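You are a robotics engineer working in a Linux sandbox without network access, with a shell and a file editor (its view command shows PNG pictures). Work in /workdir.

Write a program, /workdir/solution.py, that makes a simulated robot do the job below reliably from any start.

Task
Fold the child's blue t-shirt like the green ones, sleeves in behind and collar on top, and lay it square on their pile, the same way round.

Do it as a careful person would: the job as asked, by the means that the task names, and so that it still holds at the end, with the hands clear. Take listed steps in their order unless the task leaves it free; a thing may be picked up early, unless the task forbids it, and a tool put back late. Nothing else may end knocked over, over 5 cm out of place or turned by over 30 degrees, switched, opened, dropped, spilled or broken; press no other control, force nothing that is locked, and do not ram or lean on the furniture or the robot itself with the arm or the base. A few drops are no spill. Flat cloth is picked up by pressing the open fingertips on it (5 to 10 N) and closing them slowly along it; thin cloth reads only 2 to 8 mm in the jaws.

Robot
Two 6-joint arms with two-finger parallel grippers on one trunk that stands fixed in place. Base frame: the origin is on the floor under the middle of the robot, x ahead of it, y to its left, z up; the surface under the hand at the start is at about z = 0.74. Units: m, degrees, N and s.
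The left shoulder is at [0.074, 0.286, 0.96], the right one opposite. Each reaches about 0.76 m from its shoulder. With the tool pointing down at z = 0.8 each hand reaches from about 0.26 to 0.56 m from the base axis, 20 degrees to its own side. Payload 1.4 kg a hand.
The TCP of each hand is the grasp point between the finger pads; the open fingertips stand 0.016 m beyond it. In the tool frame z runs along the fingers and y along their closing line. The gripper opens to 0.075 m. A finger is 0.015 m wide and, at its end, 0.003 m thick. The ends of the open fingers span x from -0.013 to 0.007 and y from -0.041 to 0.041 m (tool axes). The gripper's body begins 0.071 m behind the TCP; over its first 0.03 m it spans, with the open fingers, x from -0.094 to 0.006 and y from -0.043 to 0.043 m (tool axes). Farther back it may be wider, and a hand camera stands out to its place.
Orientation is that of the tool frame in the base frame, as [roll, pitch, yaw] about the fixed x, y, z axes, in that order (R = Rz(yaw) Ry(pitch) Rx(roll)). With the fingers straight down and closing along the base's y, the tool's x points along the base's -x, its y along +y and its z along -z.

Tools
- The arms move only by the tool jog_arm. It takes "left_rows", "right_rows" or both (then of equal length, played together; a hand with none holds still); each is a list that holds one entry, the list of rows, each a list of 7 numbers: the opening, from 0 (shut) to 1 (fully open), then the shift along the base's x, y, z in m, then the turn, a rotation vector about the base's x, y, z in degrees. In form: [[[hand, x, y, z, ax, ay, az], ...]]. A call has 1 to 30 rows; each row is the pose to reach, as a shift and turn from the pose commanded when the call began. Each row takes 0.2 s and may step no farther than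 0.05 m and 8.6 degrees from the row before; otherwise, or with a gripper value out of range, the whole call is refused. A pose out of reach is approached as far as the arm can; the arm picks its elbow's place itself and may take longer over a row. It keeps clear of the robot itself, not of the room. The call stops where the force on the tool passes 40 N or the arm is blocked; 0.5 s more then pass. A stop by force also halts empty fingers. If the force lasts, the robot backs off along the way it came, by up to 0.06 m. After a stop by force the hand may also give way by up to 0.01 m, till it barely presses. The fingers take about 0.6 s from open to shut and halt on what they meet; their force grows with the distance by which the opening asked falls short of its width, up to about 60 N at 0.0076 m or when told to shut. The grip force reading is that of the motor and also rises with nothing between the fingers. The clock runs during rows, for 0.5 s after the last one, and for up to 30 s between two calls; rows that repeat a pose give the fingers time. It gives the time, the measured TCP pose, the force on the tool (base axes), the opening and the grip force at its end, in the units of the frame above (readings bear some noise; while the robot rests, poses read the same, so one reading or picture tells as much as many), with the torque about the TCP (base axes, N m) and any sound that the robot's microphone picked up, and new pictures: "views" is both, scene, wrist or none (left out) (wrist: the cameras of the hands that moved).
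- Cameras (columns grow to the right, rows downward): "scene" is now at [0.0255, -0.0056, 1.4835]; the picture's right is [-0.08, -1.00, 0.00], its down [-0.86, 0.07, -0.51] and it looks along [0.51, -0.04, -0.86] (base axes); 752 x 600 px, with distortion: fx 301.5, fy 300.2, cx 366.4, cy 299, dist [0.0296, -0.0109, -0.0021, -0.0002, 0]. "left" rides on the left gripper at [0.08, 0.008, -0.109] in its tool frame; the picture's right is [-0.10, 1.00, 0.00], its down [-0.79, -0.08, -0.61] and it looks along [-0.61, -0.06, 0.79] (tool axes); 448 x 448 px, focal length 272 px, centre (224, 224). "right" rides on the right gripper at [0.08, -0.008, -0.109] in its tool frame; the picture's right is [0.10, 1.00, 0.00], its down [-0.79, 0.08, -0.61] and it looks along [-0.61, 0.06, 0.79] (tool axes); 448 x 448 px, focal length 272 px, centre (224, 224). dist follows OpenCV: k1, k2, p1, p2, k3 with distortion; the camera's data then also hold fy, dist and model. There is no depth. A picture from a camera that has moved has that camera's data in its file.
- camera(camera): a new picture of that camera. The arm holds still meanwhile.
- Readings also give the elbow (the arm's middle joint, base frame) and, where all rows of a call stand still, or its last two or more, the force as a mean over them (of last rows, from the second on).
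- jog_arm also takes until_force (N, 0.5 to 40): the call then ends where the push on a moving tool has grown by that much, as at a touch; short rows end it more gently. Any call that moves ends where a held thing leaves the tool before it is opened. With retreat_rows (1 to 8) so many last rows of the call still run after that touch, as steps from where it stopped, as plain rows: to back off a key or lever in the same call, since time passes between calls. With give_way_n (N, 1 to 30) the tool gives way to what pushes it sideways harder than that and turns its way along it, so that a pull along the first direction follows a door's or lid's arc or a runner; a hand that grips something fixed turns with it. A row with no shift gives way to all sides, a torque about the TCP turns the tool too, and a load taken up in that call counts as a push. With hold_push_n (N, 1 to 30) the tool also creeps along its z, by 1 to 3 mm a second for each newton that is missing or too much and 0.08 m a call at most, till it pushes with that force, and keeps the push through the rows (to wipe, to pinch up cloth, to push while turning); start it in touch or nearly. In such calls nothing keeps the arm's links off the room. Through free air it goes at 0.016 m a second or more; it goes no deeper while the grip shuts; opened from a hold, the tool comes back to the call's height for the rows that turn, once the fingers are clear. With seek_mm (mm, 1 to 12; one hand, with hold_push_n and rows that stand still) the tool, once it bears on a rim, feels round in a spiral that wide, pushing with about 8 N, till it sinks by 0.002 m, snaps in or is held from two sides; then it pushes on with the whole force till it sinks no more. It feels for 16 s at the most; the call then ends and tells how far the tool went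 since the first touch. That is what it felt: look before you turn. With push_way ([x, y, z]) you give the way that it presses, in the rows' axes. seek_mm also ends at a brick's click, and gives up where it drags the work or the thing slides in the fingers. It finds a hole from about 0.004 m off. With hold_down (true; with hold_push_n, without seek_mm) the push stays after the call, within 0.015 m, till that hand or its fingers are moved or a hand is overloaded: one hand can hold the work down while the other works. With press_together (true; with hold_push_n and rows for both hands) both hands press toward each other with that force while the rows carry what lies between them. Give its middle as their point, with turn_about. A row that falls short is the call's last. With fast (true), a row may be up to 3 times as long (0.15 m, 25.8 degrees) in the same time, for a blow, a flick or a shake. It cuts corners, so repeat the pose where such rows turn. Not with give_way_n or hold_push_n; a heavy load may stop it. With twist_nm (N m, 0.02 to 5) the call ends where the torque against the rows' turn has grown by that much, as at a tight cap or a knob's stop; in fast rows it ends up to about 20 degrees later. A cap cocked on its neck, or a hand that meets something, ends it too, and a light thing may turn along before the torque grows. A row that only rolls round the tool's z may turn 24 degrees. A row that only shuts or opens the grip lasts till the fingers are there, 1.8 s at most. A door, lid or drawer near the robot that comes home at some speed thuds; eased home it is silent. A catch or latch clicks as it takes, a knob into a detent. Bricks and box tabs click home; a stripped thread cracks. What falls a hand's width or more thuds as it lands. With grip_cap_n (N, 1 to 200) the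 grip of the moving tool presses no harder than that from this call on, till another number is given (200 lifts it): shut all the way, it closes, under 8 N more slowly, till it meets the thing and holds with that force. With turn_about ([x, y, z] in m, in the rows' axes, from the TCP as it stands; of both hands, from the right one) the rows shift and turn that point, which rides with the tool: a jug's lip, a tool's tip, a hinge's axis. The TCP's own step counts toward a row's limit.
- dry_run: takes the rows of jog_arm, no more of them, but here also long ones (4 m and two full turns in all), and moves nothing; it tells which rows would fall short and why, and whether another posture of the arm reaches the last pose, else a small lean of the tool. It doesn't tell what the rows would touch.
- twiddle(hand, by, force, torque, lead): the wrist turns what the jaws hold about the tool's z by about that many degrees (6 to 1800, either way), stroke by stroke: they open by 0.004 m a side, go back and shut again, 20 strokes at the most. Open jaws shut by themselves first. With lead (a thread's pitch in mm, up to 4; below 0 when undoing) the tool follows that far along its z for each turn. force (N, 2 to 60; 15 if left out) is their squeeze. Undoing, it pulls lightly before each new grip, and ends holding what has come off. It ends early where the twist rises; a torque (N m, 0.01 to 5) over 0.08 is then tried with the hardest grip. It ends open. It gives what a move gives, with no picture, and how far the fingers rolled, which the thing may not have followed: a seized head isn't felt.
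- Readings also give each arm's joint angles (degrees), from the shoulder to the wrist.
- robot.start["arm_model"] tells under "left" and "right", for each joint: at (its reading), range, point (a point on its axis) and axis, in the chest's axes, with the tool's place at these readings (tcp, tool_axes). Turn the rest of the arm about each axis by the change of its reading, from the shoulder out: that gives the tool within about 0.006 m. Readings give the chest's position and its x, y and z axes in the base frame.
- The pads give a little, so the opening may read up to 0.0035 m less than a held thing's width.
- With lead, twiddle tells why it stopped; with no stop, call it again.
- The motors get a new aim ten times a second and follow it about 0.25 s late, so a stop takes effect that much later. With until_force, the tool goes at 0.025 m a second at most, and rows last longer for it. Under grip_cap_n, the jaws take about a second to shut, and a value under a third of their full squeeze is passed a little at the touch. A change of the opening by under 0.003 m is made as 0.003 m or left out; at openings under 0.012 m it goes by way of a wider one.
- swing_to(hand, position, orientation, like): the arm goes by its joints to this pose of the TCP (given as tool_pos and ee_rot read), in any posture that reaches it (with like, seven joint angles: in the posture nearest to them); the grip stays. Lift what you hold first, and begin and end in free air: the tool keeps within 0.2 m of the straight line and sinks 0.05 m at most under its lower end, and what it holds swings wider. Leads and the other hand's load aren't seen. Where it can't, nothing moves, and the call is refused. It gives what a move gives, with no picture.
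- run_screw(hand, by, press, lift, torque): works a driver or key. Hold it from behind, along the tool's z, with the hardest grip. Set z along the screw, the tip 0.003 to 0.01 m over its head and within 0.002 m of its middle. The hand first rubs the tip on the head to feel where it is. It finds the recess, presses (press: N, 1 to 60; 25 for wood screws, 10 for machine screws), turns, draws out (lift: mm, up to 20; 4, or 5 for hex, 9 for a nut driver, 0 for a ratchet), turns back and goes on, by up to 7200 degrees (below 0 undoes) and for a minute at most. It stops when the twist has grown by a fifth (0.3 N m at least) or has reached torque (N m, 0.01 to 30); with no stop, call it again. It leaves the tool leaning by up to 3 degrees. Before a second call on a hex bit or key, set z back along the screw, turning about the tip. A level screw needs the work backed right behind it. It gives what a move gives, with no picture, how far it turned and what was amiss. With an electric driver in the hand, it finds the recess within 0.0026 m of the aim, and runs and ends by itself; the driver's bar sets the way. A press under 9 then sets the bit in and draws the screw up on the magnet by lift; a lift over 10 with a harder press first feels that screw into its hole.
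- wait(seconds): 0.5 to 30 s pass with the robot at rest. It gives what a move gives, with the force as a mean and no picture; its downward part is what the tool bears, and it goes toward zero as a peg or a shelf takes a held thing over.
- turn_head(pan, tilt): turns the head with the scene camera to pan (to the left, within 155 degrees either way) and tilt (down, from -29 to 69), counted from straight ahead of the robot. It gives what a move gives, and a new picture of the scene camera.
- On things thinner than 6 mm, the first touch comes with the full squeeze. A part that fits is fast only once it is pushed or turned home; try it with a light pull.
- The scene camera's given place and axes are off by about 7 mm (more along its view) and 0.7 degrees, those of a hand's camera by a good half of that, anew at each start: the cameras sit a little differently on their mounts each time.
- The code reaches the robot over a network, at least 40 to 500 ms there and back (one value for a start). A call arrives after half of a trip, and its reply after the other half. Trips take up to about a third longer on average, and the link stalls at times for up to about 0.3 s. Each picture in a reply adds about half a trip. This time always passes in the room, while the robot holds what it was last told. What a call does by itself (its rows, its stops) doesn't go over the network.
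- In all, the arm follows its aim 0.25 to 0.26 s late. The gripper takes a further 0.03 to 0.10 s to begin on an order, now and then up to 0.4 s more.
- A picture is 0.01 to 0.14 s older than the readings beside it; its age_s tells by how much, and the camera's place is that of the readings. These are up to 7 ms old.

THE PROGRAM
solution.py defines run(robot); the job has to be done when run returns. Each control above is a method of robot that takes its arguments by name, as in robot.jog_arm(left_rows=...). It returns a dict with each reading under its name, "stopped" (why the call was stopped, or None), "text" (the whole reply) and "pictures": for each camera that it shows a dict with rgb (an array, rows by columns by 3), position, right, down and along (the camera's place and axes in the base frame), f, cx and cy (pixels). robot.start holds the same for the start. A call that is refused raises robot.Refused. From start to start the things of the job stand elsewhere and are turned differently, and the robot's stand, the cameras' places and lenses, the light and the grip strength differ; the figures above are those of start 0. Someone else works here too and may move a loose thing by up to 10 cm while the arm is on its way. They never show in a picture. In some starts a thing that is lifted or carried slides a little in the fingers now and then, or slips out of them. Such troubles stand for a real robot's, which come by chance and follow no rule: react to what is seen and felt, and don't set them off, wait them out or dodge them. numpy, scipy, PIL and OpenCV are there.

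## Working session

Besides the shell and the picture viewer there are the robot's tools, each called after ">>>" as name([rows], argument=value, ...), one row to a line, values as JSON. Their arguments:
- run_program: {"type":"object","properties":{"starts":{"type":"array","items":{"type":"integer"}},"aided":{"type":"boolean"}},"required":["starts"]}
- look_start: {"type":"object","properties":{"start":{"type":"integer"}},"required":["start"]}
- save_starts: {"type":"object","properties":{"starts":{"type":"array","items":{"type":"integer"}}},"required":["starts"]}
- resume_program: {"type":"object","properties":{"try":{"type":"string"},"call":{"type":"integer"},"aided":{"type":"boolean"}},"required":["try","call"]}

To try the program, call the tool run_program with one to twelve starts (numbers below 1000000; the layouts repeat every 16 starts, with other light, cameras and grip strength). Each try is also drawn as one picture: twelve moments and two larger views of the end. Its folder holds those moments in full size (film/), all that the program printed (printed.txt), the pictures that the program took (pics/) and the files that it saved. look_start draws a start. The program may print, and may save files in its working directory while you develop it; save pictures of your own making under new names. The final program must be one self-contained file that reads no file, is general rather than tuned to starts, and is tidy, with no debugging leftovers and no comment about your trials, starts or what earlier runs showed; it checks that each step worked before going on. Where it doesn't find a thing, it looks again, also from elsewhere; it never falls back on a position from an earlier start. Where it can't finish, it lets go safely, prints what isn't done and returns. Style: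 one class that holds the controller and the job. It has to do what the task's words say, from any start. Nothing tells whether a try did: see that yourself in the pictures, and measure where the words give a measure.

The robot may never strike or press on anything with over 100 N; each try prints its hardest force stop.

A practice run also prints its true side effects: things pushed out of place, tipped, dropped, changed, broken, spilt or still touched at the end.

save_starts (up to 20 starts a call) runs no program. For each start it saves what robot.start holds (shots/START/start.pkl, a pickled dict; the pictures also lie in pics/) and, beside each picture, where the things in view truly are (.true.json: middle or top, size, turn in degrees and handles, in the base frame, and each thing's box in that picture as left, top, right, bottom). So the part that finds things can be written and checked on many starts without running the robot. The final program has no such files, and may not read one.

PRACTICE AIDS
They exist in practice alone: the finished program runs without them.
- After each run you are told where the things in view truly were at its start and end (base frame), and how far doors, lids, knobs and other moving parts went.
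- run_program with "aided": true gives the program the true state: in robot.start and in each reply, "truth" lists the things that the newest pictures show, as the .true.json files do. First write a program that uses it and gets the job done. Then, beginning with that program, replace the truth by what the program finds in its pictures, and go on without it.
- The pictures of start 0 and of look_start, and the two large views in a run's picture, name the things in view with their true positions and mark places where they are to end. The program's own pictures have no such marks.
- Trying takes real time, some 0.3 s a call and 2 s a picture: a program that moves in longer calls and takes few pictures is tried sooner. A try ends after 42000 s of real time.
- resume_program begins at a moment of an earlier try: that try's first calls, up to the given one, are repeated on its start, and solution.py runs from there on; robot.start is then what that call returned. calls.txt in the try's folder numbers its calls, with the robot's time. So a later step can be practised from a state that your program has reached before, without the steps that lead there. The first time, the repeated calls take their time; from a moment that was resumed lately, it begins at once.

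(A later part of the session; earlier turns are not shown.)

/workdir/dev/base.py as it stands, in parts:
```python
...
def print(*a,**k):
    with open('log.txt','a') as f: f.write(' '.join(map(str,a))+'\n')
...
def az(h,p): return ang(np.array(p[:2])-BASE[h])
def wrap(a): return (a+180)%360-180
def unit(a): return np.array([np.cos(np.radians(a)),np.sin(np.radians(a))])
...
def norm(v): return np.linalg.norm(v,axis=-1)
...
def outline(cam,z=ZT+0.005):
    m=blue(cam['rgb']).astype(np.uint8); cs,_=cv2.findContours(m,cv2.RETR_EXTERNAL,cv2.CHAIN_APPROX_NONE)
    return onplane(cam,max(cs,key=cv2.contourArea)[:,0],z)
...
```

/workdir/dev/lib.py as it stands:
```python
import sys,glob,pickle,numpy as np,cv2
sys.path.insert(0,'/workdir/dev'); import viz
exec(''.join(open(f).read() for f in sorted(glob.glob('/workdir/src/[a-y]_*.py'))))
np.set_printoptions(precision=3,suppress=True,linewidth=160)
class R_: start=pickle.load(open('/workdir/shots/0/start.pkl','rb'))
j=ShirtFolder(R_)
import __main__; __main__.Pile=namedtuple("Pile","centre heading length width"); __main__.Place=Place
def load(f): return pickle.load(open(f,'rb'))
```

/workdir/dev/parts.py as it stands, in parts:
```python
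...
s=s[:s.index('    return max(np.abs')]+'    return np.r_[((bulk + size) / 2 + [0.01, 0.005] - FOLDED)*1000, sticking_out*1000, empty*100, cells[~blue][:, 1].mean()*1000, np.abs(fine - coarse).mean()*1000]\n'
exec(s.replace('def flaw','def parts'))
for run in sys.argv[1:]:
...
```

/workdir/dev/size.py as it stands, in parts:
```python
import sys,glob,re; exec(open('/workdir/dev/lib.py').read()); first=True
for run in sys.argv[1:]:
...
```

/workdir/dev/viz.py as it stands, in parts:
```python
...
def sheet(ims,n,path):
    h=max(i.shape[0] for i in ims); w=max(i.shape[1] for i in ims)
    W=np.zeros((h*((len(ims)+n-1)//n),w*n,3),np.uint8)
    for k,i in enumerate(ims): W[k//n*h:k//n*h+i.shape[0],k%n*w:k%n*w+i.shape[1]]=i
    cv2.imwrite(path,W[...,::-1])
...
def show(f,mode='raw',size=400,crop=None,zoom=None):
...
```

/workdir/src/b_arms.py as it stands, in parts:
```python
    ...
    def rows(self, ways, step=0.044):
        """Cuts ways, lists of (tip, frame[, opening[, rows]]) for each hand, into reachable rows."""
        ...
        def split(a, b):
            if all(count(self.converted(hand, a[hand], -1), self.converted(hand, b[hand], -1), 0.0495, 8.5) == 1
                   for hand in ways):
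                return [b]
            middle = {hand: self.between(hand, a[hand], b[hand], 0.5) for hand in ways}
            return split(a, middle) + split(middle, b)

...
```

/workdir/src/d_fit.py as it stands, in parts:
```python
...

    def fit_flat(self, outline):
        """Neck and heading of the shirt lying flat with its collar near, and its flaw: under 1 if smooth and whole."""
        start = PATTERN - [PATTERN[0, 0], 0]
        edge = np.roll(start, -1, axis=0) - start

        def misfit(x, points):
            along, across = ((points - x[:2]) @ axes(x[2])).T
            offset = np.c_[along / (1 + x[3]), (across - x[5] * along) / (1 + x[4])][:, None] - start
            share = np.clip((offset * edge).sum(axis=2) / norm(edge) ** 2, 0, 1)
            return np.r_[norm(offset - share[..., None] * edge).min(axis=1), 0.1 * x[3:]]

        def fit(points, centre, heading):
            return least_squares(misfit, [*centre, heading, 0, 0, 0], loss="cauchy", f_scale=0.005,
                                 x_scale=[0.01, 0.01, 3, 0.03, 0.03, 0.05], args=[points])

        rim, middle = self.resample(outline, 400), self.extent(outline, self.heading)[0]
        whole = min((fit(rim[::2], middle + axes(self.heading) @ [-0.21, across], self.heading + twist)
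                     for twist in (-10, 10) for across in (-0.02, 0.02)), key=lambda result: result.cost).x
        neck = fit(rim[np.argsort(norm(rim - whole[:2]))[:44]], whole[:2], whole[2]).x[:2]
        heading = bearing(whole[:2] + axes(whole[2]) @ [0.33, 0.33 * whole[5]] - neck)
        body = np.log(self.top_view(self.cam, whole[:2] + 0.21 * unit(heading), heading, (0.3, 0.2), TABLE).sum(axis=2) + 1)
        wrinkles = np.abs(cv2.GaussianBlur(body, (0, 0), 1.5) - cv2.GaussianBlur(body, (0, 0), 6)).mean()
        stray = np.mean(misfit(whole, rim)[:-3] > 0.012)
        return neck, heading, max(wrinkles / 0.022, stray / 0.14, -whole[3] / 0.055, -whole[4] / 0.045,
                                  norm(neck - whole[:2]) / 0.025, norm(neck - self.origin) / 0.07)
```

View /workdir/tmp/r.png

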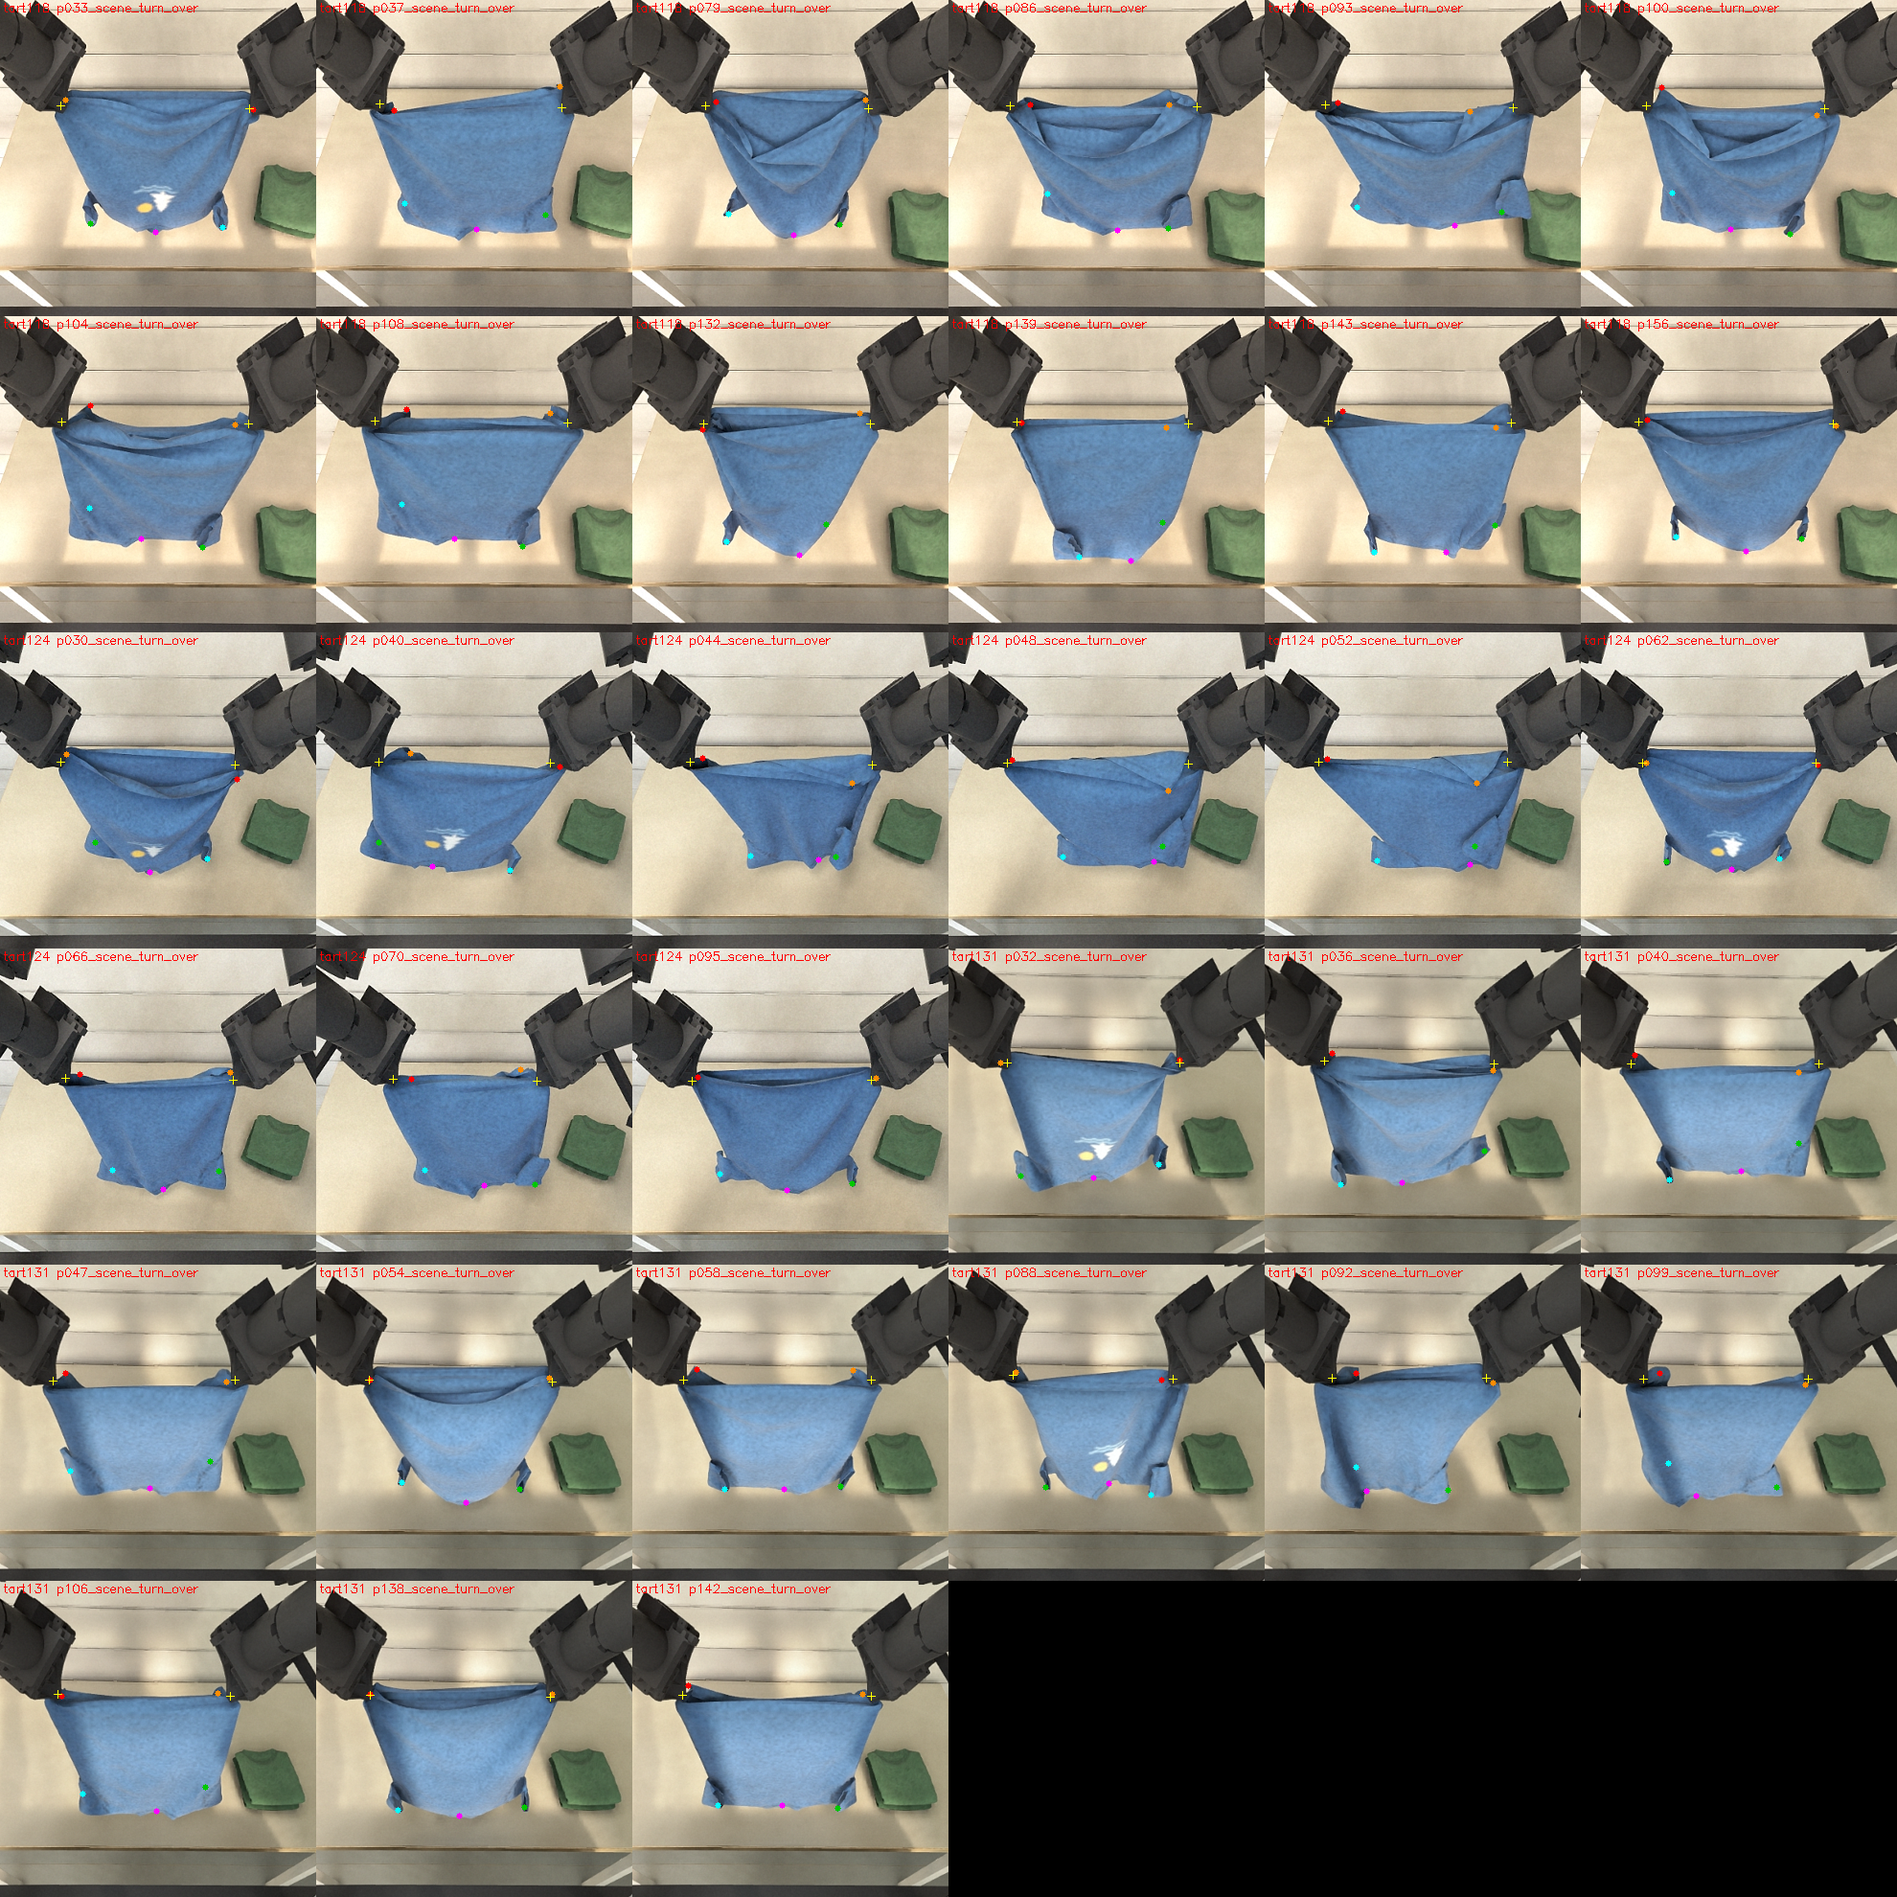

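```bash
cd /workdir; cat > dev/hangs.py <<'E'
import sys,glob,re,ast; import numpy as np; norm=lambda v:np.linalg.norm(v,axis=-1); np.set_printoptions(linewidth=200,suppress=True); rows=[]
for run in sys.argv[1:]:
  for d in sorted(glob.glob(f'/workdir/runs/{run}_*')):
    prev='-'; last=''; H=None; cur='-'
    for l in open(d+'/log.txt'):
        if m:=re.match(r'\s+plan \[(.*?)\] \[(.*?)\] True \[.*?\] (\[.*\])',l): plan=(np.array(m[1].split(),float),np.array(m[2].split(),float),ast.literal_eval(m[3]))
        if l.startswith('tighten'): T=np.array([x.split() for x in re.findall(r'\|\w \[(.*?)\]',l)],float); W=re.findall(r' w(\d+\.\d)',l)
        if (m:=re.match(r'\s+pic(\d+) truth (\[\[.*?\]\])',l)) and last.startswith('tighten'):
            K=np.array(ast.literal_eval(m[2])); H=(m[1],np.round(norm(T[:,None]-K[None,:2]).min(axis=1)*1e3).astype(int),round(norm(T[0]-T[1])*1e3),np.round((K[4]-T.mean(axis=0))[1:]*1e3).astype(int),W)
        if l.startswith('TURN_OVER'): prev,cur=cur,l.split()[-1]
        if l.startswith('FIT_FLAT'): rows.append((prev,d[-12:],int(d.split('start')[-1])%16,plan[0],plan[1],plan[2],*H,float(re.findall(r'\d+\.\d+',l)[-1][:4])))
        if not l.startswith('     '): last=l
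for r in sorted(rows,key=lambda r:r[0]): print(*r)
E
python dev/hangs.py 042 046 052 | sed "s/'//g; s/_start/_/"
```

```text
None /042_85 5 [0.347 0.012] [ 0.629 -0.04 ] [0.007, 0.006] 42 [ 7 15] 269 [  10 -401] [2.3, 3.1] 2.21
None /042_85 5 [0.465 0.406] [0.294 0.166] [0.012, 0.004] 119 [ 5 13] 284 [ -30 -408] [2.8, 2.8] 1.76
None /042_85 5 [0.46 0.4 ] [0.368 0.109] [0.009, 0.007] 126 [ 4 13] 291 [  -9 -410] [2.2, 3.2] 1.25
None /042_89 9 [0.39  0.123] [ 0.4   -0.175] [0.011, 0.011] 65 [ 8 23] 291 [ -16 -404] [2.1, 2.4] 1.53
None /042_93 13 [0.445 0.152] [ 0.443 -0.149] [0.008, 0.011] 54 [12 17] 296 [ -10 -407] [1.9, 4.1] 0.82
None /042_93 13 [0.43  0.016] [ 0.717 -0.165] [0.004, 0.019] 104 [  8 327] 330 [-133 -232] [4.4, 2.2] 9.68
None /042_93 13 [0.445 0.134] [ 0.441 -0.165] [0.007, 0.006] 111 [10 19] 290 [ -25 -409] [2.6, 4.4] 0.8
None /042_94 14 [ 0.312 -0.012] [ 0.478 -0.23 ] [0.004, 0.01] 52 [ 9 10] 275 [   6 -410] [2.3, 2.3] 1.1
None 046_101 5 [0.579 0.416] [0.344 0.266] [0.011, 0.007] 40 [21 15] 276 [   6 -398] [2.9, 2.3] 2.07
None 052_118 6 [0.462 0.094] [ 0.468 -0.168] [0.016, 0.021] 79 [18 18] 252 [ -20 -417] [2.2, 2.9] 2.7
None 052_118 6 [0.486 0.212] [ 0.355 -0.008] [0.011, 0.038] 132 [ 9 30] 258 [ -39 -411] [3.1, 2.3] 2.37
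None 052_118 6 [0.456 0.121] [ 0.464 -0.184] [0.009, 0.012] 156 [14 13] 301 [ -32 -410] [2.2, 3.2] 1.22
None 052_123 11 [0.434 0.17 ] [ 0.329 -0.113] [0.022, 0.02] 71 [18 24] 295 [  30 -388] [2.5, 2.2] 1.6
None 052_124 12 [0.283 0.146] [ 0.36  -0.149] [0.002, 0.005] 95 [10 17] 304 [ -18 -409] [2.0, 2.8] 0.77
None 052_125 13 [0.447 0.172] [ 0.45 -0.13] [0.008, 0.012] 125 [ 7 19] 295 [  -2 -394] [2.1, 4.4] 0.9
None 052_126 14 [0.438 0.137] [ 0.439 -0.17 ] [0.011, 0.006] 61 [13  9] 300 [  -1 -413] [2.3, 2.9] 0.92
None 052_126 14 [0.712 0.184] [0.411 0.161] [0.022, 0.011] 103 [18 12] 276 [  23 -397] [2.6, 3.1] 2.24
None 052_127 15 [0.481 0.065] [ 0.565 -0.211] [0.026, 0.03] 138 [27 28] 291 [  44 -405] [2.6, 2.6] 1.83
None 052_127 15 [0.714 0.139] [ 0.712 -0.152] [0.004, 0.05] 156 [11 30] 297 [  58 -391] [2.3, 2.0] 1.78
None 052_129 1 [ 0.363 -0.111] [ 0.438 -0.394] [0.006, 0.006] 142 [ 9 11] 280 [ -37 -401] [2.4, 2.5] 1.06
None 052_131 3 [0.456 0.131] [ 0.477 -0.171] [0.002, 0.002] 54 [ 6 13] 298 [ -13 -417] [2.2, 2.6] 1.47
None 052_131 3 [0.376 0.074] [ 0.45  -0.211] [0.003, 0.005] 138 [ 5 17] 295 [   4 -414] [2.2, 2.6] 1.17
None 052_133 5 [0.549 0.368] [0.341 0.177] [0.014, 0.005] 48 [ 6 10] 280 [  39 -391] [2.6, 2.9] 1.48
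None 052_133 5 [0.514 0.36 ] [0.379 0.08 ] [0.017, 0.007] 83 [ 7 13] 297 [  -5 -404] [2.4, 2.7] 1.29
None 052_145 1 [ 0.61  -0.031] [ 0.355 -0.14 ] [0.011, 0.012] 47 [15 17] 273 [   8 -402] [2.4, 2.3] 2.55
None 052_145 1 [ 0.388 -0.055] [ 0.363 -0.367] [0.003, 0.011] 65 [ 8 13] 294 [ -38 -401] [1.8, 2.8] 1.44
None 052_145 1 [ 0.361 -0.086] [ 0.349 -0.37 ] [0.006, 0.012] 107 [ 7 14] 285 [  -8 -414] [2.3, 2.3] 1.07
None 052_149 5 [0.585 0.417] [0.362 0.279] [0.025, 0.045] 38 [27 33] 253 [ -40 -383] [2.4, 2.7] 1.73
laid /042_85 5 [0.764 0.233] [ 0.677 -0.006] [0.031, 0.022] 46 [58  9] 256 [  91 -357] [2.8, 4.2] 1.22
laid /042_89 9 [0.709 0.148] [ 0.702 -0.149] [0.003, 0.027] 38 [20 31] 283 [  24 -385] [2.4, 3.2] 0.74
laid /042_89 9 [0.713 0.142] [ 0.694 -0.151] [0.026, 0.043] 69 [20 40] 290 [ -20 -376] [2.8, 2.4] 0.74
laid /042_93 13 [0.707 0.148] [ 0.689 -0.146] [0.033, 0.027] 43 [34 32] 279 [ -14 -345] [2.6, 2.6] 1.33
laid /042_93 13 [0.699 0.147] [ 0.699 -0.14 ] [0.047, 0.03] 47 [39 26] 277 [ -10 -350] [1.9, 3.0] 1.32
laid /042_94 14 [0.747 0.145] [ 0.705 -0.148] [0.018, 0.015] 38 [40 18] 307 [  60 -361] [1.8, 2.3] 1.33
laid /042_94 14 [0.694 0.152] [ 0.696 -0.15 ] [0.037, 0.032] 42 [48 29] 294 [  63 -352] [2.5, 1.8] 1.49
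laid 046_107 11 [0.713 0.128] [ 0.707 -0.149] [0.031, 0.017] 58 [40 12] 274 [  23 -383] [2.7, 2.4] 1.21
laid 052_118 6 [0.714 0.144] [ 0.723 -0.136] [0.054, 0.028] 104 [61 20] 289 [  32 -357] [2.0, 2.6] 1.82
laid 052_118 6 [0.725 0.151] [ 0.697 -0.156] [0.054, 0.035] 108 [78 30] 298 [  38 -332] [2.3, 2.5] 1.16
laid 052_118 6 [0.724 0.141] [ 0.723 -0.128] [0.019, 0.022] 143 [30 46] 282 [ -72 -368] [1.8, 2.3] 1.55
laid 052_121 9 [0.707 0.149] [ 0.675 -0.146] [0.012, 0.054] 150 [17 63] 278 [ -25 -357] [4.6, 3.8] 1.24
laid 052_123 11 [0.713 0.137] [ 0.711 -0.118] [0.027, 0.026] 38 [20 38] 270 [ -24 -381] [2.8, 2.2] 0.96
laid 052_123 11 [0.703 0.149] [ 0.711 -0.143] [0.009, 0.032] 82 [16 27] 290 [  -4 -381] [2.5, 2.5] 1.16
laid 052_123 11 [0.727 0.143] [ 0.725 -0.154] [0.005, 0.057] 120 [20 19] 296 [ -40 -336] [2.5, 1.9] 0.96
laid 052_124 12 [0.7   0.177] [ 0.726 -0.126] [0.022, 0.076] 48 [22 58] 309 [-152 -316] [2.0, 2.4] 2.21
laid 052_124 12 [0.707 0.163] [ 0.71  -0.162] [0.018, 0.073] 52 [18 68] 321 [-150 -309] [3.6, 2.4] 2.12
laid 052_124 12 [0.708 0.114] [ 0.71  -0.124] [0.044, 0.026] 70 [47 35] 246 [ -55 -376] [2.0, 2.4] 1.08
laid 052_125 13 [0.719 0.144] [ 0.696 -0.129] [0.027, 0.028] 43 [13 35] 269 [ -62 -362] [3.6, 3.1] 0.73
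laid 052_127 15 [0.685 0.147] [ 0.706 -0.157] [0.09, 0.011] 38 [85  9] 302 [ 127 -327] [2.3, 2.3] 1.93
laid 052_127 15 [0.717 0.169] [ 0.709 -0.145] [0.085, 0.017] 42 [90 11] 315 [ 104 -328] [2.3, 2.0] 2.13
laid 052_127 15 [0.708 0.139] [ 0.716 -0.15 ] [0.052, 0.074] 117 [32 42] 287 [  44 -390] [2.9, 2.0] 2.45
laid 052_127 15 [0.714 0.155] [ 0.696 -0.125] [0.054, 0.058] 121 [33 42] 283 [  44 -382] [3.2, 2.0] 1.53
laid 052_127 15 [0.714 0.146] [ 0.716 -0.15 ] [0.013, 0.044] 142 [23 42] 325 [  32 -385] [2.0, 1.7] 1.46
laid 052_127 15 [0.701 0.157] [ 0.712 -0.14 ] [0.019, 0.037] 146 [23 25] 297 [   7 -379] [2.3, 2.6] 1.38
laid 052_127 15 [0.714 0.13 ] [ 0.7   -0.176] [0.01, 0.038] 160 [23 26] 307 [  84 -378] [2.3, 2.0] 1.39
laid 052_131 3 [0.73  0.151] [ 0.726 -0.135] [0.001, 0.008] 40 [23 57] 305 [ -44 -354] [1.9, 2.1] 1.19
laid 052_131 3 [0.726 0.145] [ 0.726 -0.149] [0.01, 0.018] 58 [28 39] 306 [ -18 -377] [2.0, 2.1] 0.71
laid 052_131 3 [0.73  0.146] [ 0.728 -0.152] [0.011, 0.01] 142 [20 34] 307 [ -12 -369] [1.8, 2.2] 0.78
laid 052_149 5 [0.742 0.257] [ 0.65  -0.015] [0.02, 0.036] 42 [37 27] 302 [ -77 -374] [1.6, 2.9] 1.6
near 046_101 5 [0.718 0.263] [0.673 0.015] [0.013, 0.012] 47 [ 6 36] 303 [ -42 -395] [1.6, 1.8] 0.96
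near 046_107 11 [0.721 0.116] [ 0.706 -0.143] [0.026, 0.011] 54 [45  7] 269 [  22 -395] [2.2, 2.2] 1.16
near 052_118 6 [0.716 0.132] [ 0.732 -0.105] [0.025, 0.014] 86 [32 41] 288 [ -41 -378] [2.0, 2.3] 2.16
near 052_118 6 [0.713 0.155] [ 0.723 -0.123] [0.024, 0.049] 93 [22 67] 290 [ -92 -339] [2.2, 2.3] 1.91
near 052_118 6 [0.734 0.113] [ 0.713 -0.136] [0.017, 0.034] 100 [38 17] 274 [  11 -396] [1.8, 2.3] 2.44
near 052_118 6 [0.682 0.144] [ 0.696 -0.126] [0.021, 0.03] 139 [ 7 36] 264 [ -75 -386] [2.9, 2.5] 3.35
near 052_121 9 [0.7  0.17] [ 0.713 -0.11 ] [0.019, 0.01] 146 [22 43] 280 [   7 -372] [4.5, 1.9] 1.26
near 052_123 11 [0.679 0.171] [ 0.715 -0.125] [0.01, 0.032] 78 [19 33] 298 [ -11 -378] [1.9, 1.9] 1.51
near 052_126 14 [0.697 0.14 ] [ 0.702 -0.125] [0.014, 0.037] 110 [13 30] 264 [  12 -379] [5.9, 2.0] 1.09
near 052_131 3 [0.742 0.135] [ 0.697 -0.16 ] [0.01, 0.035] 47 [47 36] 298 [ -14 -348] [1.9, 2.6] 1.8
near 052_131 3 [0.697 0.152] [ 0.691 -0.124] [0.047, 0.001] 99 [45 10] 267 [  80 -356] [3.3, 2.4] 1.57
near 052_131 3 [0.706 0.178] [ 0.724 -0.099] [0.007, 0.006] 106 [ 9 38] 283 [ -32 -375] [3.0, 2.2] 0.92
near 052_133 5 [0.763 0.288] [0.67 0.02] [0.016, 0.007] 55 [48 41] 310 [ -52 -384] [1.5, 1.9] 0.91
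near 052_133 5 [0.72  0.284] [0.666 0.011] [0.009, 0.006] 90 [13 24] 294 [ -13 -397] [1.7, 2.4] 0.74
near 052_133 5 [0.72  0.272] [0.68 0.  ] [0.05, 0.01] 128 [33 49] 287 [  14 -376] [2.7, 1.7] 1.51
near 052_133 5 [0.72  0.284] [0.625 0.007] [0.052, 0.052] 135 [31 57] 285 [ -49 -344] [3.1, 4.1] 1.77
near 052_145 1 [ 0.634 -0.031] [ 0.729 -0.246] [0.027, 0.039] 56 [16 30] 243 [ -33 -399] [2.4, 3.0] 2.63
near 052_145 1 [ 0.658 -0.028] [ 0.755 -0.298] [0.006, 0.01] 149 [33 33] 292 [ -60 -360] [2.2, 3.0] 0.98
near 052_149 5 [0.731 0.285] [ 0.65  -0.001] [0.032, 0.036] 49 [27 23] 291 [ -34 -366] [2.5, 3.6] 1.54
near 052_149 5 [0.714 0.291] [ 0.653 -0.006] [0.06, 0.05] 70 [48 57] 302 [ -38 -369] [2.2, 2.2] 2.6
near 052_149 5 [0.714 0.285] [ 0.661 -0.001] [0.056, 0.042] 77 [48 58] 296 [ -19 -363] [2.5, 2.2] 2.16
near 052_149 5 [0.708 0.27 ] [ 0.664 -0.018] [0.07, 0.052] 93 [58 60] 291 [ -27 -390] [2.1, 2.9] 2.08
near 052_149 5 [0.714 0.288] [ 0.663 -0.003] [0.072, 0.053] 100 [56 69] 298 [ -53 -375] [2.1, 1.9] 2.28
near 052_149 5 [0.727 0.29 ] [ 0.663 -0.003] [0.071, 0.051] 107 [56 70] 307 [ -56 -385] [2.1, 1.9] 2.12
near 052_149 5 [0.719 0.258] [ 0.665 -0.02 ] [0.064, 0.058] 120 [54 76] 287 [ -34 -389] [2.4, 2.5] 2.21
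near 052_149 5 [0.718 0.298] [ 0.654 -0.003] [0.081, 0.072] 127 [66 82] 308 [ -38 -382] [2.1, 1.8] 2.44
turned /042_80 0 [ 0.614 -0.054] [ 0.322 -0.105] [0.005, 0.013] 34 [19 11] 281 [  33 -384] [2.7, 2.9] 0.69
turned /042_81 1 [ 0.41  -0.026] [ 0.633 -0.077] [0.015, 0.03] 50 [14 13] 293 [ -24 -392] [2.6, 1.2] 0.85
turned /042_81 1 [ 0.428 -0.015] [ 0.654 -0.097] [0.012, 0.014] 110 [17 27] 280 [ -43 -404] [2.3, 2.3] 0.91
turned /042_82 2 [ 0.611 -0.018] [ 0.343 -0.095] [0.003, 0.021] 34 [18 13] 280 [  23 -399] [2.3, 2.8] 0.79
turned /042_83 3 [ 0.621 -0.021] [ 0.338 -0.097] [0.0, 0.004] 36 [11  7] 286 [  19 -394] [2.0, 2.7] 0.76
turned /042_84 4 [0.613 0.002] [ 0.316 -0.075] [0.016, 0.024] 39 [14 16] 296 [ -12 -384] [2.4, 4.3] 0.6
turned /042_85 5 [0.614 0.063] [0.334 0.026] [0.01, 0.011] 63 [23 19] 268 [  23 -382] [2.9, 3.1] 0.64
turned /042_86 6 [0.626 0.   ] [ 0.322 -0.061] [0.019, 0.049] 34 [19 59] 304 [ -54 -369] [1.8, 2.3] 0.77
turned /042_88 8 [ 0.624 -0.013] [ 0.334 -0.091] [0.004, 0.001] 34 [ 9 10] 295 [   2 -398] [2.2, 3.3] 0.5
turned /042_89 9 [ 0.615 -0.011] [ 0.327 -0.082] [0.012, 0.021] 34 [22 20] 281 [  31 -389] [2.4, 2.8] 1.14
turned /042_93 13 [ 0.594 -0.002] [ 0.311 -0.08 ] [0.046, 0.021] 39 [48 29] 290 [  25 -368] [1.9, 4.1] 1.24
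turned /042_94 14 [0.606 0.004] [ 0.319 -0.109] [0.036, 0.004] 34 [35  5] 295 [  84 -363] [2.3, 2.8] 1.16
turned /042_95 15 [ 0.614 -0.035] [ 0.319 -0.106] [0.015, 0.005] 34 [15 11] 296 [  47 -386] [2.3, 2.4] 0.61
turned 046_103 7 [ 0.609 -0.02 ] [ 0.333 -0.082] [0.014, 0.028] 34 [16 23] 275 [  28 -375] [2.3, 2.9] 0.55
turned 046_106 10 [ 0.622 -0.026] [ 0.334 -0.072] [0.007, 0.026] 34 [21 24] 282 [  19 -369] [2.4, 3.2] 0.53
turned 046_107 11 [ 0.611 -0.048] [ 0.328 -0.085] [0.035, 0.059] 41 [16 44] 283 [ -48 -361] [2.4, 2.7] 1.16
turned 046_108 12 [ 0.627 -0.026] [ 0.327 -0.058] [0.018, 0.026] 34 [29 18] 291 [  12 -375] [2.3, 3.8] 0.55
turned 046_109 13 [ 0.627 -0.043] [ 0.32  -0.059] [0.004, 0.037] 36 [21 34] 290 [ -11 -377] [3.7, 3.2] 0.73
turned 046_117 5 [0.631 0.084] [0.36 0.01] [0.007, 0.006] 54 [ 5 12] 284 [  22 -397] [2.2, 3.1] 0.59
turned /046_96 0 [ 0.601 -0.041] [ 0.338 -0.091] [0.022, 0.004] 34 [12  8] 257 [  64 -376] [2.9, 2.3] 0.82
turned /046_97 1 [ 0.414 -0.023] [ 0.638 -0.096] [0.011, 0.038] 67 [ 9 21] 294 [ -32 -401] [1.8, 2.2] 1.16
turned /046_98 2 [ 0.602 -0.029] [ 0.346 -0.102] [0.01, 0.018] 34 [ 9 21] 272 [  32 -412] [1.8, 2.8] 0.75
turned /046_99 3 [ 0.63  -0.034] [ 0.33  -0.083] [0.002, 0.025] 36 [10 14] 284 [  25 -383] [3.1, 2.4] 0.59
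turned 052_118 6 [ 0.613 -0.039] [ 0.317 -0.073] [0.021, 0.037] 37 [29 38] 281 [ -19 -377] [2.0, 2.5] 0.95
turned 052_121 9 [ 0.62  -0.021] [ 0.323 -0.097] [0.011, 0.009] 34 [17 12] 288 [  55 -398] [2.6, 2.2] 0.74
turned 052_121 9 [ 0.62  -0.012] [ 0.323 -0.079] [0.005, 0.025] 71 [16 15] 291 [  42 -388] [2.2, 2.2] 0.56
turned 052_121 9 [ 0.607 -0.007] [ 0.318 -0.067] [0.025, 0.031] 139 [23 16] 273 [  94 -353] [4.5, 2.2] 1.51
turned 052_123 11 [ 0.607 -0.05 ] [ 0.322 -0.073] [0.008, 0.023] 34 [28  9] 270 [  19 -379] [1.9, 2.5] 1.33
turned 052_123 11 [ 0.604 -0.042] [ 0.315 -0.094] [0.005, 0.053] 116 [26 29] 275 [  -3 -356] [2.8, 4.0] 1.13
turned 052_124 12 [ 0.647 -0.025] [ 0.33  -0.087] [0.016, 0.068] 44 [21 44] 310 [-107 -352] [2.0, 4.8] 2.34
turned 052_124 12 [0.62  0.004] [ 0.327 -0.056] [0.019, 0.026] 66 [25 19] 286 [ -43 -398] [1.6, 4.4] 1.55
turned 052_125 13 [ 0.601 -0.028] [ 0.332 -0.066] [0.02, 0.021] 39 [11 24] 260 [ -27 -371] [3.5, 3.5] 1.18
turned 052_125 13 [ 0.608 -0.04 ] [ 0.335 -0.082] [0.009, 0.013] 95 [18 13] 255 [ -44 -365] [4.0, 3.8] 0.98
turned 052_126 14 [ 0.631 -0.026] [ 0.329 -0.1  ] [0.008, 0.013] 34 [11 13] 293 [  46 -387] [2.7, 2.9] 0.53
turned 052_127 15 [0.601 0.022] [ 0.347 -0.079] [0.06, 0.018] 34 [77 26] 271 [  96 -355] [2.0, 2.6] 1.25
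turned 052_127 15 [ 0.624 -0.027] [ 0.344 -0.094] [0.011, 0.018] 56 [ 8 17] 275 [  68 -378] [3.5, 2.6] 0.78
turned 052_127 15 [0.6   0.001] [ 0.333 -0.109] [0.057, 0.057] 113 [36 48] 275 [   9 -382] [2.3, 2.9] 2.46
turned 052_129 1 [ 0.358 -0.068] [ 0.628 -0.118] [0.013, 0.022] 42 [18  7] 272 [ -62 -389] [2.2, 2.5] 0.83
turned 052_129 1 [ 0.376 -0.069] [ 0.609 -0.103] [0.033, 0.036] 104 [16 16] 238 [ -83 -371] [1.8, 4.3] 0.81
turned 052_129 1 [ 0.367 -0.076] [ 0.587 -0.114] [0.002, 0.042] 132 [ 9 41] 228 [ -39 -408] [2.5, 2.9] 2.46
turned 052_131 3 [ 0.619 -0.02 ] [ 0.337 -0.082] [0.004, 0.019] 36 [17 10] 276 [  21 -389] [2.6, 3.3] 1.05
turned 052_131 3 [ 0.608 -0.04 ] [ 0.336 -0.097] [0.056, 0.01] 92 [61 13] 250 [ 112 -329] [3.1, 2.7] 2.28
turned 052_133 5 [0.605 0.148] [0.338 0.071] [0.047, 0.03] 121 [29 27] 278 [ -23 -385] [2.7, 3.6] 1.32
turned 052_145 1 [ 0.364 -0.056] [ 0.636 -0.138] [0.027, 0.014] 38 [14 79] 289 [-132 -236] [1.9, 2.2] 9.56
turned 052_145 1 [ 0.366 -0.067] [ 0.593 -0.115] [0.002, 0.031] 98 [ 9 35] 239 [ -42 -406] [2.2, 2.3] 3.28
turned 052_145 1 [ 0.348 -0.067] [ 0.628 -0.126] [0.017, 0.014] 140 [32 16] 275 [ -11 -383] [3.1, 3.1] 1.05
turned 052_149 5 [0.631 0.138] [0.332 0.075] [0.055, 0.055] 63 [43 46] 297 [   4 -374] [2.4, 2.9] 2.55
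turned 052_149 5 [0.603 0.095] [0.343 0.061] [0.017, 0.028] 156 [ 7 17] 254 [  54 -367] [3.4, 2.5] 0.55
```

```bash
cd /workdir; cat > dev/tuck2.py <<'E'
import sys,glob,re,ast; import numpy as np; norm=lambda v:np.linalg.norm(v,axis=-1); np.set_printoptions(linewidth=200,suppress=True); rows=[]
for run in sys.argv[1:]:
  for d in sorted(glob.glob(f'/workdir/runs/{run}_*')):
    S={}
    for l in open(d+'/log.txt'):
        if (m:=re.match(r'\s+pic(\d+) truth (\[\[.*?\]\])',l)): K=np.array(ast.literal_eval(m[2])); n=m[1]
        if l.startswith('FIT_FLAT'): S=dict(flat=K,n=n,ff=float(re.findall(r'\d+\.\d+',l)[-1][:4]))
        if l.startswith('FOLD_SIDES') and 'None' not in l: S['strip']=K
        if l.startswith('FLAW') and 'strip' in S:
            F=S['flat']; a=F[:2,:2].mean(0)-F[4,:2]; a/=norm(a); A=np.c_[a,[-a[1],a[0]]]
            loc=lambda P,k:np.round(np.r_[(P[k,:2]-F[4,:2])@A*[1,(-1,1)[k-2]],P[k,2]-.74]*1e3).astype(int)
            for k in(3,2): rows.append((loc(K,k)[1],d[-12:].replace('start',''),S['n'],'RL'[k-2],'flat',loc(F,k),'strip',loc(S['strip'],k),'packet',loc(K,k),'neck x',F[4,0],S['ff'],l.split()[1][:4]))
            S={}
for r in sorted(rows,key=lambda r:r[0]): print(*r[1:])
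E
python dev/tuck2.py 042 046 052 | tr -s ' '
```

```text
052_118 39 R flat [ 88 239 9] strip [102 -36 21] packet [347 -35 9] neck x 0.317 0.95 0.92
/042_83 38 L flat [ 85 145 28] strip [ 89 -45 12] packet [368 -34 22] neck x 0.313 0.76 0.79
/042_82 36 R flat [ 91 241 11] strip [112 -36 37] packet [387 -25 20] neck x 0.294 0.79 0.65
046_108 36 R flat [ 79 234 6] strip [106 -52 22] packet [336 -25 10] neck x 0.306 0.55 0.70
052_125 45 L flat [ 93 231 4] strip [113 -55 10] packet [311 -23 18] neck x 0.312 0.73 1.15
/042_84 41 L flat [ 93 230 7] strip [113 -51 11] packet [322 -21 31] neck x 0.331 0.6 0.56
046_106 36 L flat [ 90 235 10] strip [115 -42 12] packet [363 -21 29] neck x 0.309 0.53 0.62
046_108 36 L flat [ 92 239 10] strip [117 -40 7] packet [319 -21 19] neck x 0.306 0.55 0.70
052_149 158 R flat [ 78 230 3] strip [ 98 -52 26] packet [281 -21 8] neck x 0.342 0.55 1.52
/042_94 54 L flat [ 61 136 15] strip [ 53 -20 6] packet [339 -19 30] neck x 0.29 1.1 0.95
052_133 92 L flat [ 70 173 20] strip [ 81 -19 7] packet [285 -19 6] neck x 0.299 0.74 1.29
046_103 36 L flat [ 90 240 5] strip [ 98 -47 15] packet [341 -16 24] neck x 0.308 0.55 0.70
052_131 108 L flat [ 90 246 7] strip [118 -60 10] packet [288 -9 26] neck x 0.324 0.92 1.27
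/042_93 113 L flat [ 64 159 13] strip [ 88 -18 15] packet [398 -7 20] neck x 0.285 0.8 0.62
052_126 63 L flat [ 94 244 7] strip [112 -58 12] packet [319 -6 5] neck x 0.288 0.92 0.72
052_121 36 L flat [ 72 104 13] strip [65 40 14] packet [397 -5 22] neck x 0.277 0.74 0.99
052_124 97 R flat [ 63 153 16] strip [71 12 12] packet [388 -5 29] neck x 0.291 0.77 0.66
/042_85 65 R flat [ 81 238 4] strip [ 99 -43 21] packet [267 -4 14] neck x 0.325 0.64 1.06
/042_93 56 R flat [ 70 148 19] strip [73 7 10] packet [366 0 13] neck x 0.288 0.82 0.76
052_145 68 L flat [ 84 243 6] strip [108 -45 12] packet [300 2 5] neck x 0.344 1.44 1.17
052_145 68 R flat [112 229 8] strip [114 -29 16] packet [303 4 5] neck x 0.344 1.44 1.17
/042_93 113 R flat [ 69 149 19] strip [65 17 7] packet [397 8 31] neck x 0.285 0.8 0.62
052_145 110 L flat [ 99 231 2] strip [108 -32 12] packet [327 10 8] neck x 0.309 1.07 1.21
/046_98 36 L flat [ 72 113 11] strip [72 58 8] packet [385 11 11] neck x 0.295 0.75 0.98
/042_89 40 R flat [117 205 1] strip [124 -14 24] packet [377 13 12] neck x 0.282 0.74 1.24
052_131 108 R flat [110 160 1] strip [92 51 32] packet [350 14 19] neck x 0.324 0.92 1.27
/042_86 36 L flat [ 89 237 6] strip [123 -43 10] packet [312 20 5] neck x 0.331 0.77 0.88
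052_129 45 L flat [118 221 1] strip [120 -63 18] packet [309 23 8] neck x 0.314 0.83 0.86
/042_84 41 R flat [109 209 1] strip [79 44 34] packet [345 24 10] neck x 0.331 0.6 0.56
/042_88 36 L flat [116 204 1] strip [127 -7 10] packet [341 28 13] neck x 0.288 0.5 0.56
/042_81 53 R flat [ 90 150 1] strip [82 57 20] packet [217 30 11] neck x 0.328 0.85 1.01
052_118 158 L flat [ 73 148 19] strip [81 11 6] packet [327 31 22] neck x 0.312 1.22 0.69
/042_94 54 R flat [132 174 1] strip [103 34 34] packet [360 32 9] neck x 0.29 1.1 0.95
052_127 162 L flat [126 141 1] strip [125 17 25] packet [391 33 8] neck x 0.287 1.39 0.95
046_101 49 R flat [ 89 182 1] strip [ 84 -13 19] packet [376 34 20] neck x 0.297 0.96 0.78
/046_99 38 R flat [ 81 241 10] strip [102 -30 31] packet [328 35 13] neck x 0.321 0.59 0.87
/042_81 113 R flat [ 72 213 14] strip [97 -5 21] packet [288 36 10] neck x 0.311 0.91 1.42
/042_80 36 R flat [ 99 202 1] strip [108 -8 32] packet [398 37 9] neck x 0.288 0.69 0.81
046_109 38 R flat [ 82 242 9] strip [104 -52 40] packet [334 37 16] neck x 0.303 0.73 1.67
046_107 60 L flat [ 54 105 10] strip [42 40 14] packet [420 40 6] neck x 0.293 1.21 1.28
052_131 144 R flat [ 61 149 12] strip [61 25 5] packet [376 40 8] neck x 0.326 0.78 0.81
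046_103 36 R flat [101 175 1] strip [100 12 36] packet [354 41 9] neck x 0.308 0.55 0.70
046_106 36 R flat [ 91 168 1] strip [110 20 29] packet [368 41 18] neck x 0.309 0.53 0.62
052_118 39 L flat [117 198 1] strip [127 -5 16] packet [294 42 9] neck x 0.317 0.95 0.92
052_123 122 L flat [109 233 8] strip [ 94 -51 10] packet [312 43 9] neck x 0.333 0.96 1.12
052_129 45 R flat [70 73 7] strip [73 74 5] packet [372 45 27] neck x 0.314 0.83 0.86
052_123 40 L flat [111 188 1] strip [ 98 -10 8] packet [393 47 11] neck x 0.303 0.96 1.03
052_133 92 R flat [105 182 1] strip [97 36 27] packet [288 47 9] neck x 0.299 0.74 1.29
/046_96 36 R flat [ 95 230 16] strip [101 -46 22] packet [380 48 15] neck x 0.292 0.82 1.23
052_118 110 R flat [ 59 158 14] strip [53 4 11] packet [335 50 16] neck x 0.348 1.16 1.43
052_123 84 R flat [ 57 126 20] strip [55 51 7] packet [413 50 26] neck x 0.29 1.16 1.37
/042_81 53 L flat [112 176 1] strip [102 35 26] packet [258 51 16] neck x 0.328 0.85 1.01
/042_88 36 R flat [ 80 239 10] strip [105 -50 29] packet [394 51 11] neck x 0.288 0.5 0.56
/042_89 40 L flat [ 64 123 13] strip [63 36 12] packet [427 51 21] neck x 0.282 0.74 1.24
/042_89 71 L flat [ 87 224 8] strip [102 -37 12] packet [372 55 14] neck x 0.3 0.74 2.18
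046_107 60 R flat [142 154 1] strip [100 69 13] packet [395 55 15] neck x 0.293 1.21 1.28
052_125 45 R flat [102 150 5] strip [102 58 25] packet [350 55 25] neck x 0.312 0.73 1.15
052_125 127 R flat [ 83 246 11] strip [102 -31 29] packet [374 55 16] neck x 0.302 0.9 0.90
052_127 162 R flat [ 91 192 5] strip [86 40 23] packet [436 55 1] neck x 0.287 1.39 0.95
052_145 152 R flat [ 81 136 1] strip [92 62 23] packet [387 56 1] neck x 0.354 0.98 1.19
046_117 56 R flat [ 88 243 5] strip [107 -57 29] packet [283 57 9] neck x 0.313 0.59 1.16
/042_83 38 R flat [ 67 197 2] strip [82 0 28] packet [346 59 10] neck x 0.313 0.76 0.79
052_121 36 R flat [115 200 1] strip [113 -5 9] packet [380 59 12] neck x 0.277 0.74 0.99
052_126 36 L flat [ 70 200 18] strip [ 77 -30 20] packet [387 60 13] neck x 0.284 0.53 1.35
/042_81 113 L flat [105 197 1] strip [111 -21 20] packet [297 61 9] neck x 0.311 0.91 1.42
/042_86 36 R flat [116 170 1] strip [94 69 31] packet [334 65 22] neck x 0.331 0.77 0.88
052_118 158 R flat [ 60 147 13] strip [ 59 -16 18] packet [408 65 11] neck x 0.312 1.22 0.69
/042_93 56 L flat [ 67 154 18] strip [ 92 -15 5] packet [396 68 10] neck x 0.288 0.82 0.76
046_117 56 L flat [105 137 1] strip [80 65 14] packet [305 68 14] neck x 0.313 0.59 1.16
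052_123 84 L flat [134 161 1] strip [124 23 14] packet [373 69 17] neck x 0.29 1.16 1.37
052_121 73 R flat [130 204 1] strip [111 -10 15] packet [387 74 18] neck x 0.286 0.56 0.81
052_124 97 L flat [ 76 219 6] strip [109 -34 13] packet [320 74 9] neck x 0.291 0.77 0.66
/046_98 36 R flat [ 96 240 4] strip [107 -66 32] packet [352 75 17] neck x 0.295 0.75 0.98
052_145 152 L flat [118 165 1] strip [111 42 19] packet [345 76 14] neck x 0.354 0.98 1.19
052_145 110 R flat [ 64 155 23] strip [76 5 12] packet [283 77 5] neck x 0.309 1.07 1.21
052_126 112 R flat [ 92 172 1] strip [84 29 14] packet [345 78 13] neck x 0.302 1.09 0.91
052_131 60 L flat [ 68 153 13] strip [74 -5 5] packet [346 79 9] neck x 0.326 0.71 2.05
052_126 112 L flat [122 163 1] strip [112 40 10] packet [359 80 12] neck x 0.302 1.09 0.91
052_125 97 R flat [ 67 129 1] strip [51 78 15] packet [371 81 1] neck x 0.312 0.98 1.86
052_127 58 R flat [112 200 1] strip [89 42 27] packet [372 81 4] neck x 0.28 0.78 0.71
052_125 127 L flat [131 182 1] strip [105 19 17] packet [319 82 3] neck x 0.302 0.9 0.90
052_127 58 L flat [ 85 127 1] strip [72 56 11] packet [347 83 8] neck x 0.28 0.78 0.71
/046_99 38 L flat [128 180 1] strip [105 64 25] packet [341 84 1] neck x 0.321 0.59 0.87
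/042_95 36 L flat [100 240 9] strip [124 -43 13] packet [348 85 14] neck x 0.274 0.61 0.78
052_131 60 R flat [ 92 234 8] strip [ 97 -32 22] packet [379 85 1] neck x 0.326 0.71 2.05
/042_95 36 R flat [105 230 1] strip [118 -38 19] packet [388 86 1] neck x 0.274 0.61 0.78
/042_82 36 L flat [125 191 1] strip [109 60 10] packet [364 87 11] neck x 0.294 0.79 0.65
052_126 36 R flat [ 84 208 8] strip [102 -14 29] packet [305 87 4] neck x 0.284 0.53 1.35
052_129 106 L flat [116 194 1] strip [98 17 24] packet [275 87 11] neck x 0.349 0.81 1.33
052_131 144 L flat [ 59 160 8] strip [68 -3 7] packet [324 88 1] neck x 0.326 0.78 0.81
/042_80 36 L flat [118 154 1] strip [113 49 24] packet [349 89 1] neck x 0.288 0.69 0.81
052_121 73 L flat [ 88 236 7] strip [ 97 -49 15] packet [375 89 1] neck x 0.286 0.56 0.81
052_121 152 R flat [106 179 1] strip [117 25 27] packet [317 90 1] neck x 0.311 1.24 1.26
052_126 63 R flat [ 92 220 8] strip [ 98 -21 21] packet [352 96 19] neck x 0.288 0.92 0.72
/042_85 65 L flat [110 162 1] strip [124 8 20] packet [259 100 3] neck x 0.325 0.64 1.06
046_109 38 L flat [119 156 1] strip [85 72 11] packet [349 100 1] neck x 0.303 0.73 1.67
052_123 40 R flat [111 161 1] strip [114 58 15] packet [345 102 1] neck x 0.303 0.96 1.03
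052_123 122 R flat [ 95 152 1] strip [68 68 15] packet [291 102 1] neck x 0.333 0.96 1.12
052_121 152 L flat [ 97 145 1] strip [70 55 13] packet [333 105 1] neck x 0.311 1.24 1.26
046_101 49 L flat [ 91 183 1] strip [86 30 15] packet [296 106 17] neck x 0.297 0.96 0.78
052_125 97 L flat [101 183 1] strip [78 17 20] packet [299 107 1] neck x 0.312 0.98 1.86
052_118 110 L flat [124 137 1] strip [102 60 16] packet [247 110 1] neck x 0.348 1.16 1.43
052_129 106 R flat [ 54 105 2] strip [54 98 10] packet [373 113 7] neck x 0.349 0.81 1.33
/046_96 36 L flat [ 97 123 1] strip [71 94 10] packet [404 123 1] neck x 0.292 0.82 1.23
052_149 158 L flat [ 88 109 1] strip [71 90 8] packet [266 134 2] neck x 0.342 0.55 1.52
/042_89 71 R flat [ 52 156 18] strip [58 38 5] packet [404 137 1] neck x 0.3 0.74 2.18
```

```bash
cd /workdir; cat > dev/flatparts.py <<'E'
import sys,glob,re,textwrap; exec(open('/workdir/dev/lib.py').read()); ims=[]
s=open('/workdir/src/d_fit.py').read(); s=textwrap.dedent(s[s.index('    def fit_flat'):]).replace('return neck, heading, max(','return (').replace('def fit_flat','def parts'); exec(s)
for a in sys.argv[1:]:
    r,st,n=a.split('_')
    for f in glob.glob(f'/workdir/runs/{r}_start{st}/p{int(n):03d}*'):
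        c=j.cam=load(f); j.origin=c['origin']; j.heading=-78*c['origin'][1]; p=np.array(parts(j,j.outline(c)),float)
        im=viz.show(f,'top',440,zoom=0.62); cv2.putText(im,' '.join('%.1f'%x for x in p),(3,430),0,.6,(255,0,0),2); ims.append(im)
viz.sheet(ims,4,'/workdir/tmp/r.png')
E
python dev/flatparts.py 042_85_44 042_85_121 042_85_128 042_89_67 042_93_56 042_93_113 042_94_54 046_101_42 052_126_63 052_126_105 042_88_36 046_106_36
```

```text
(no output)
```

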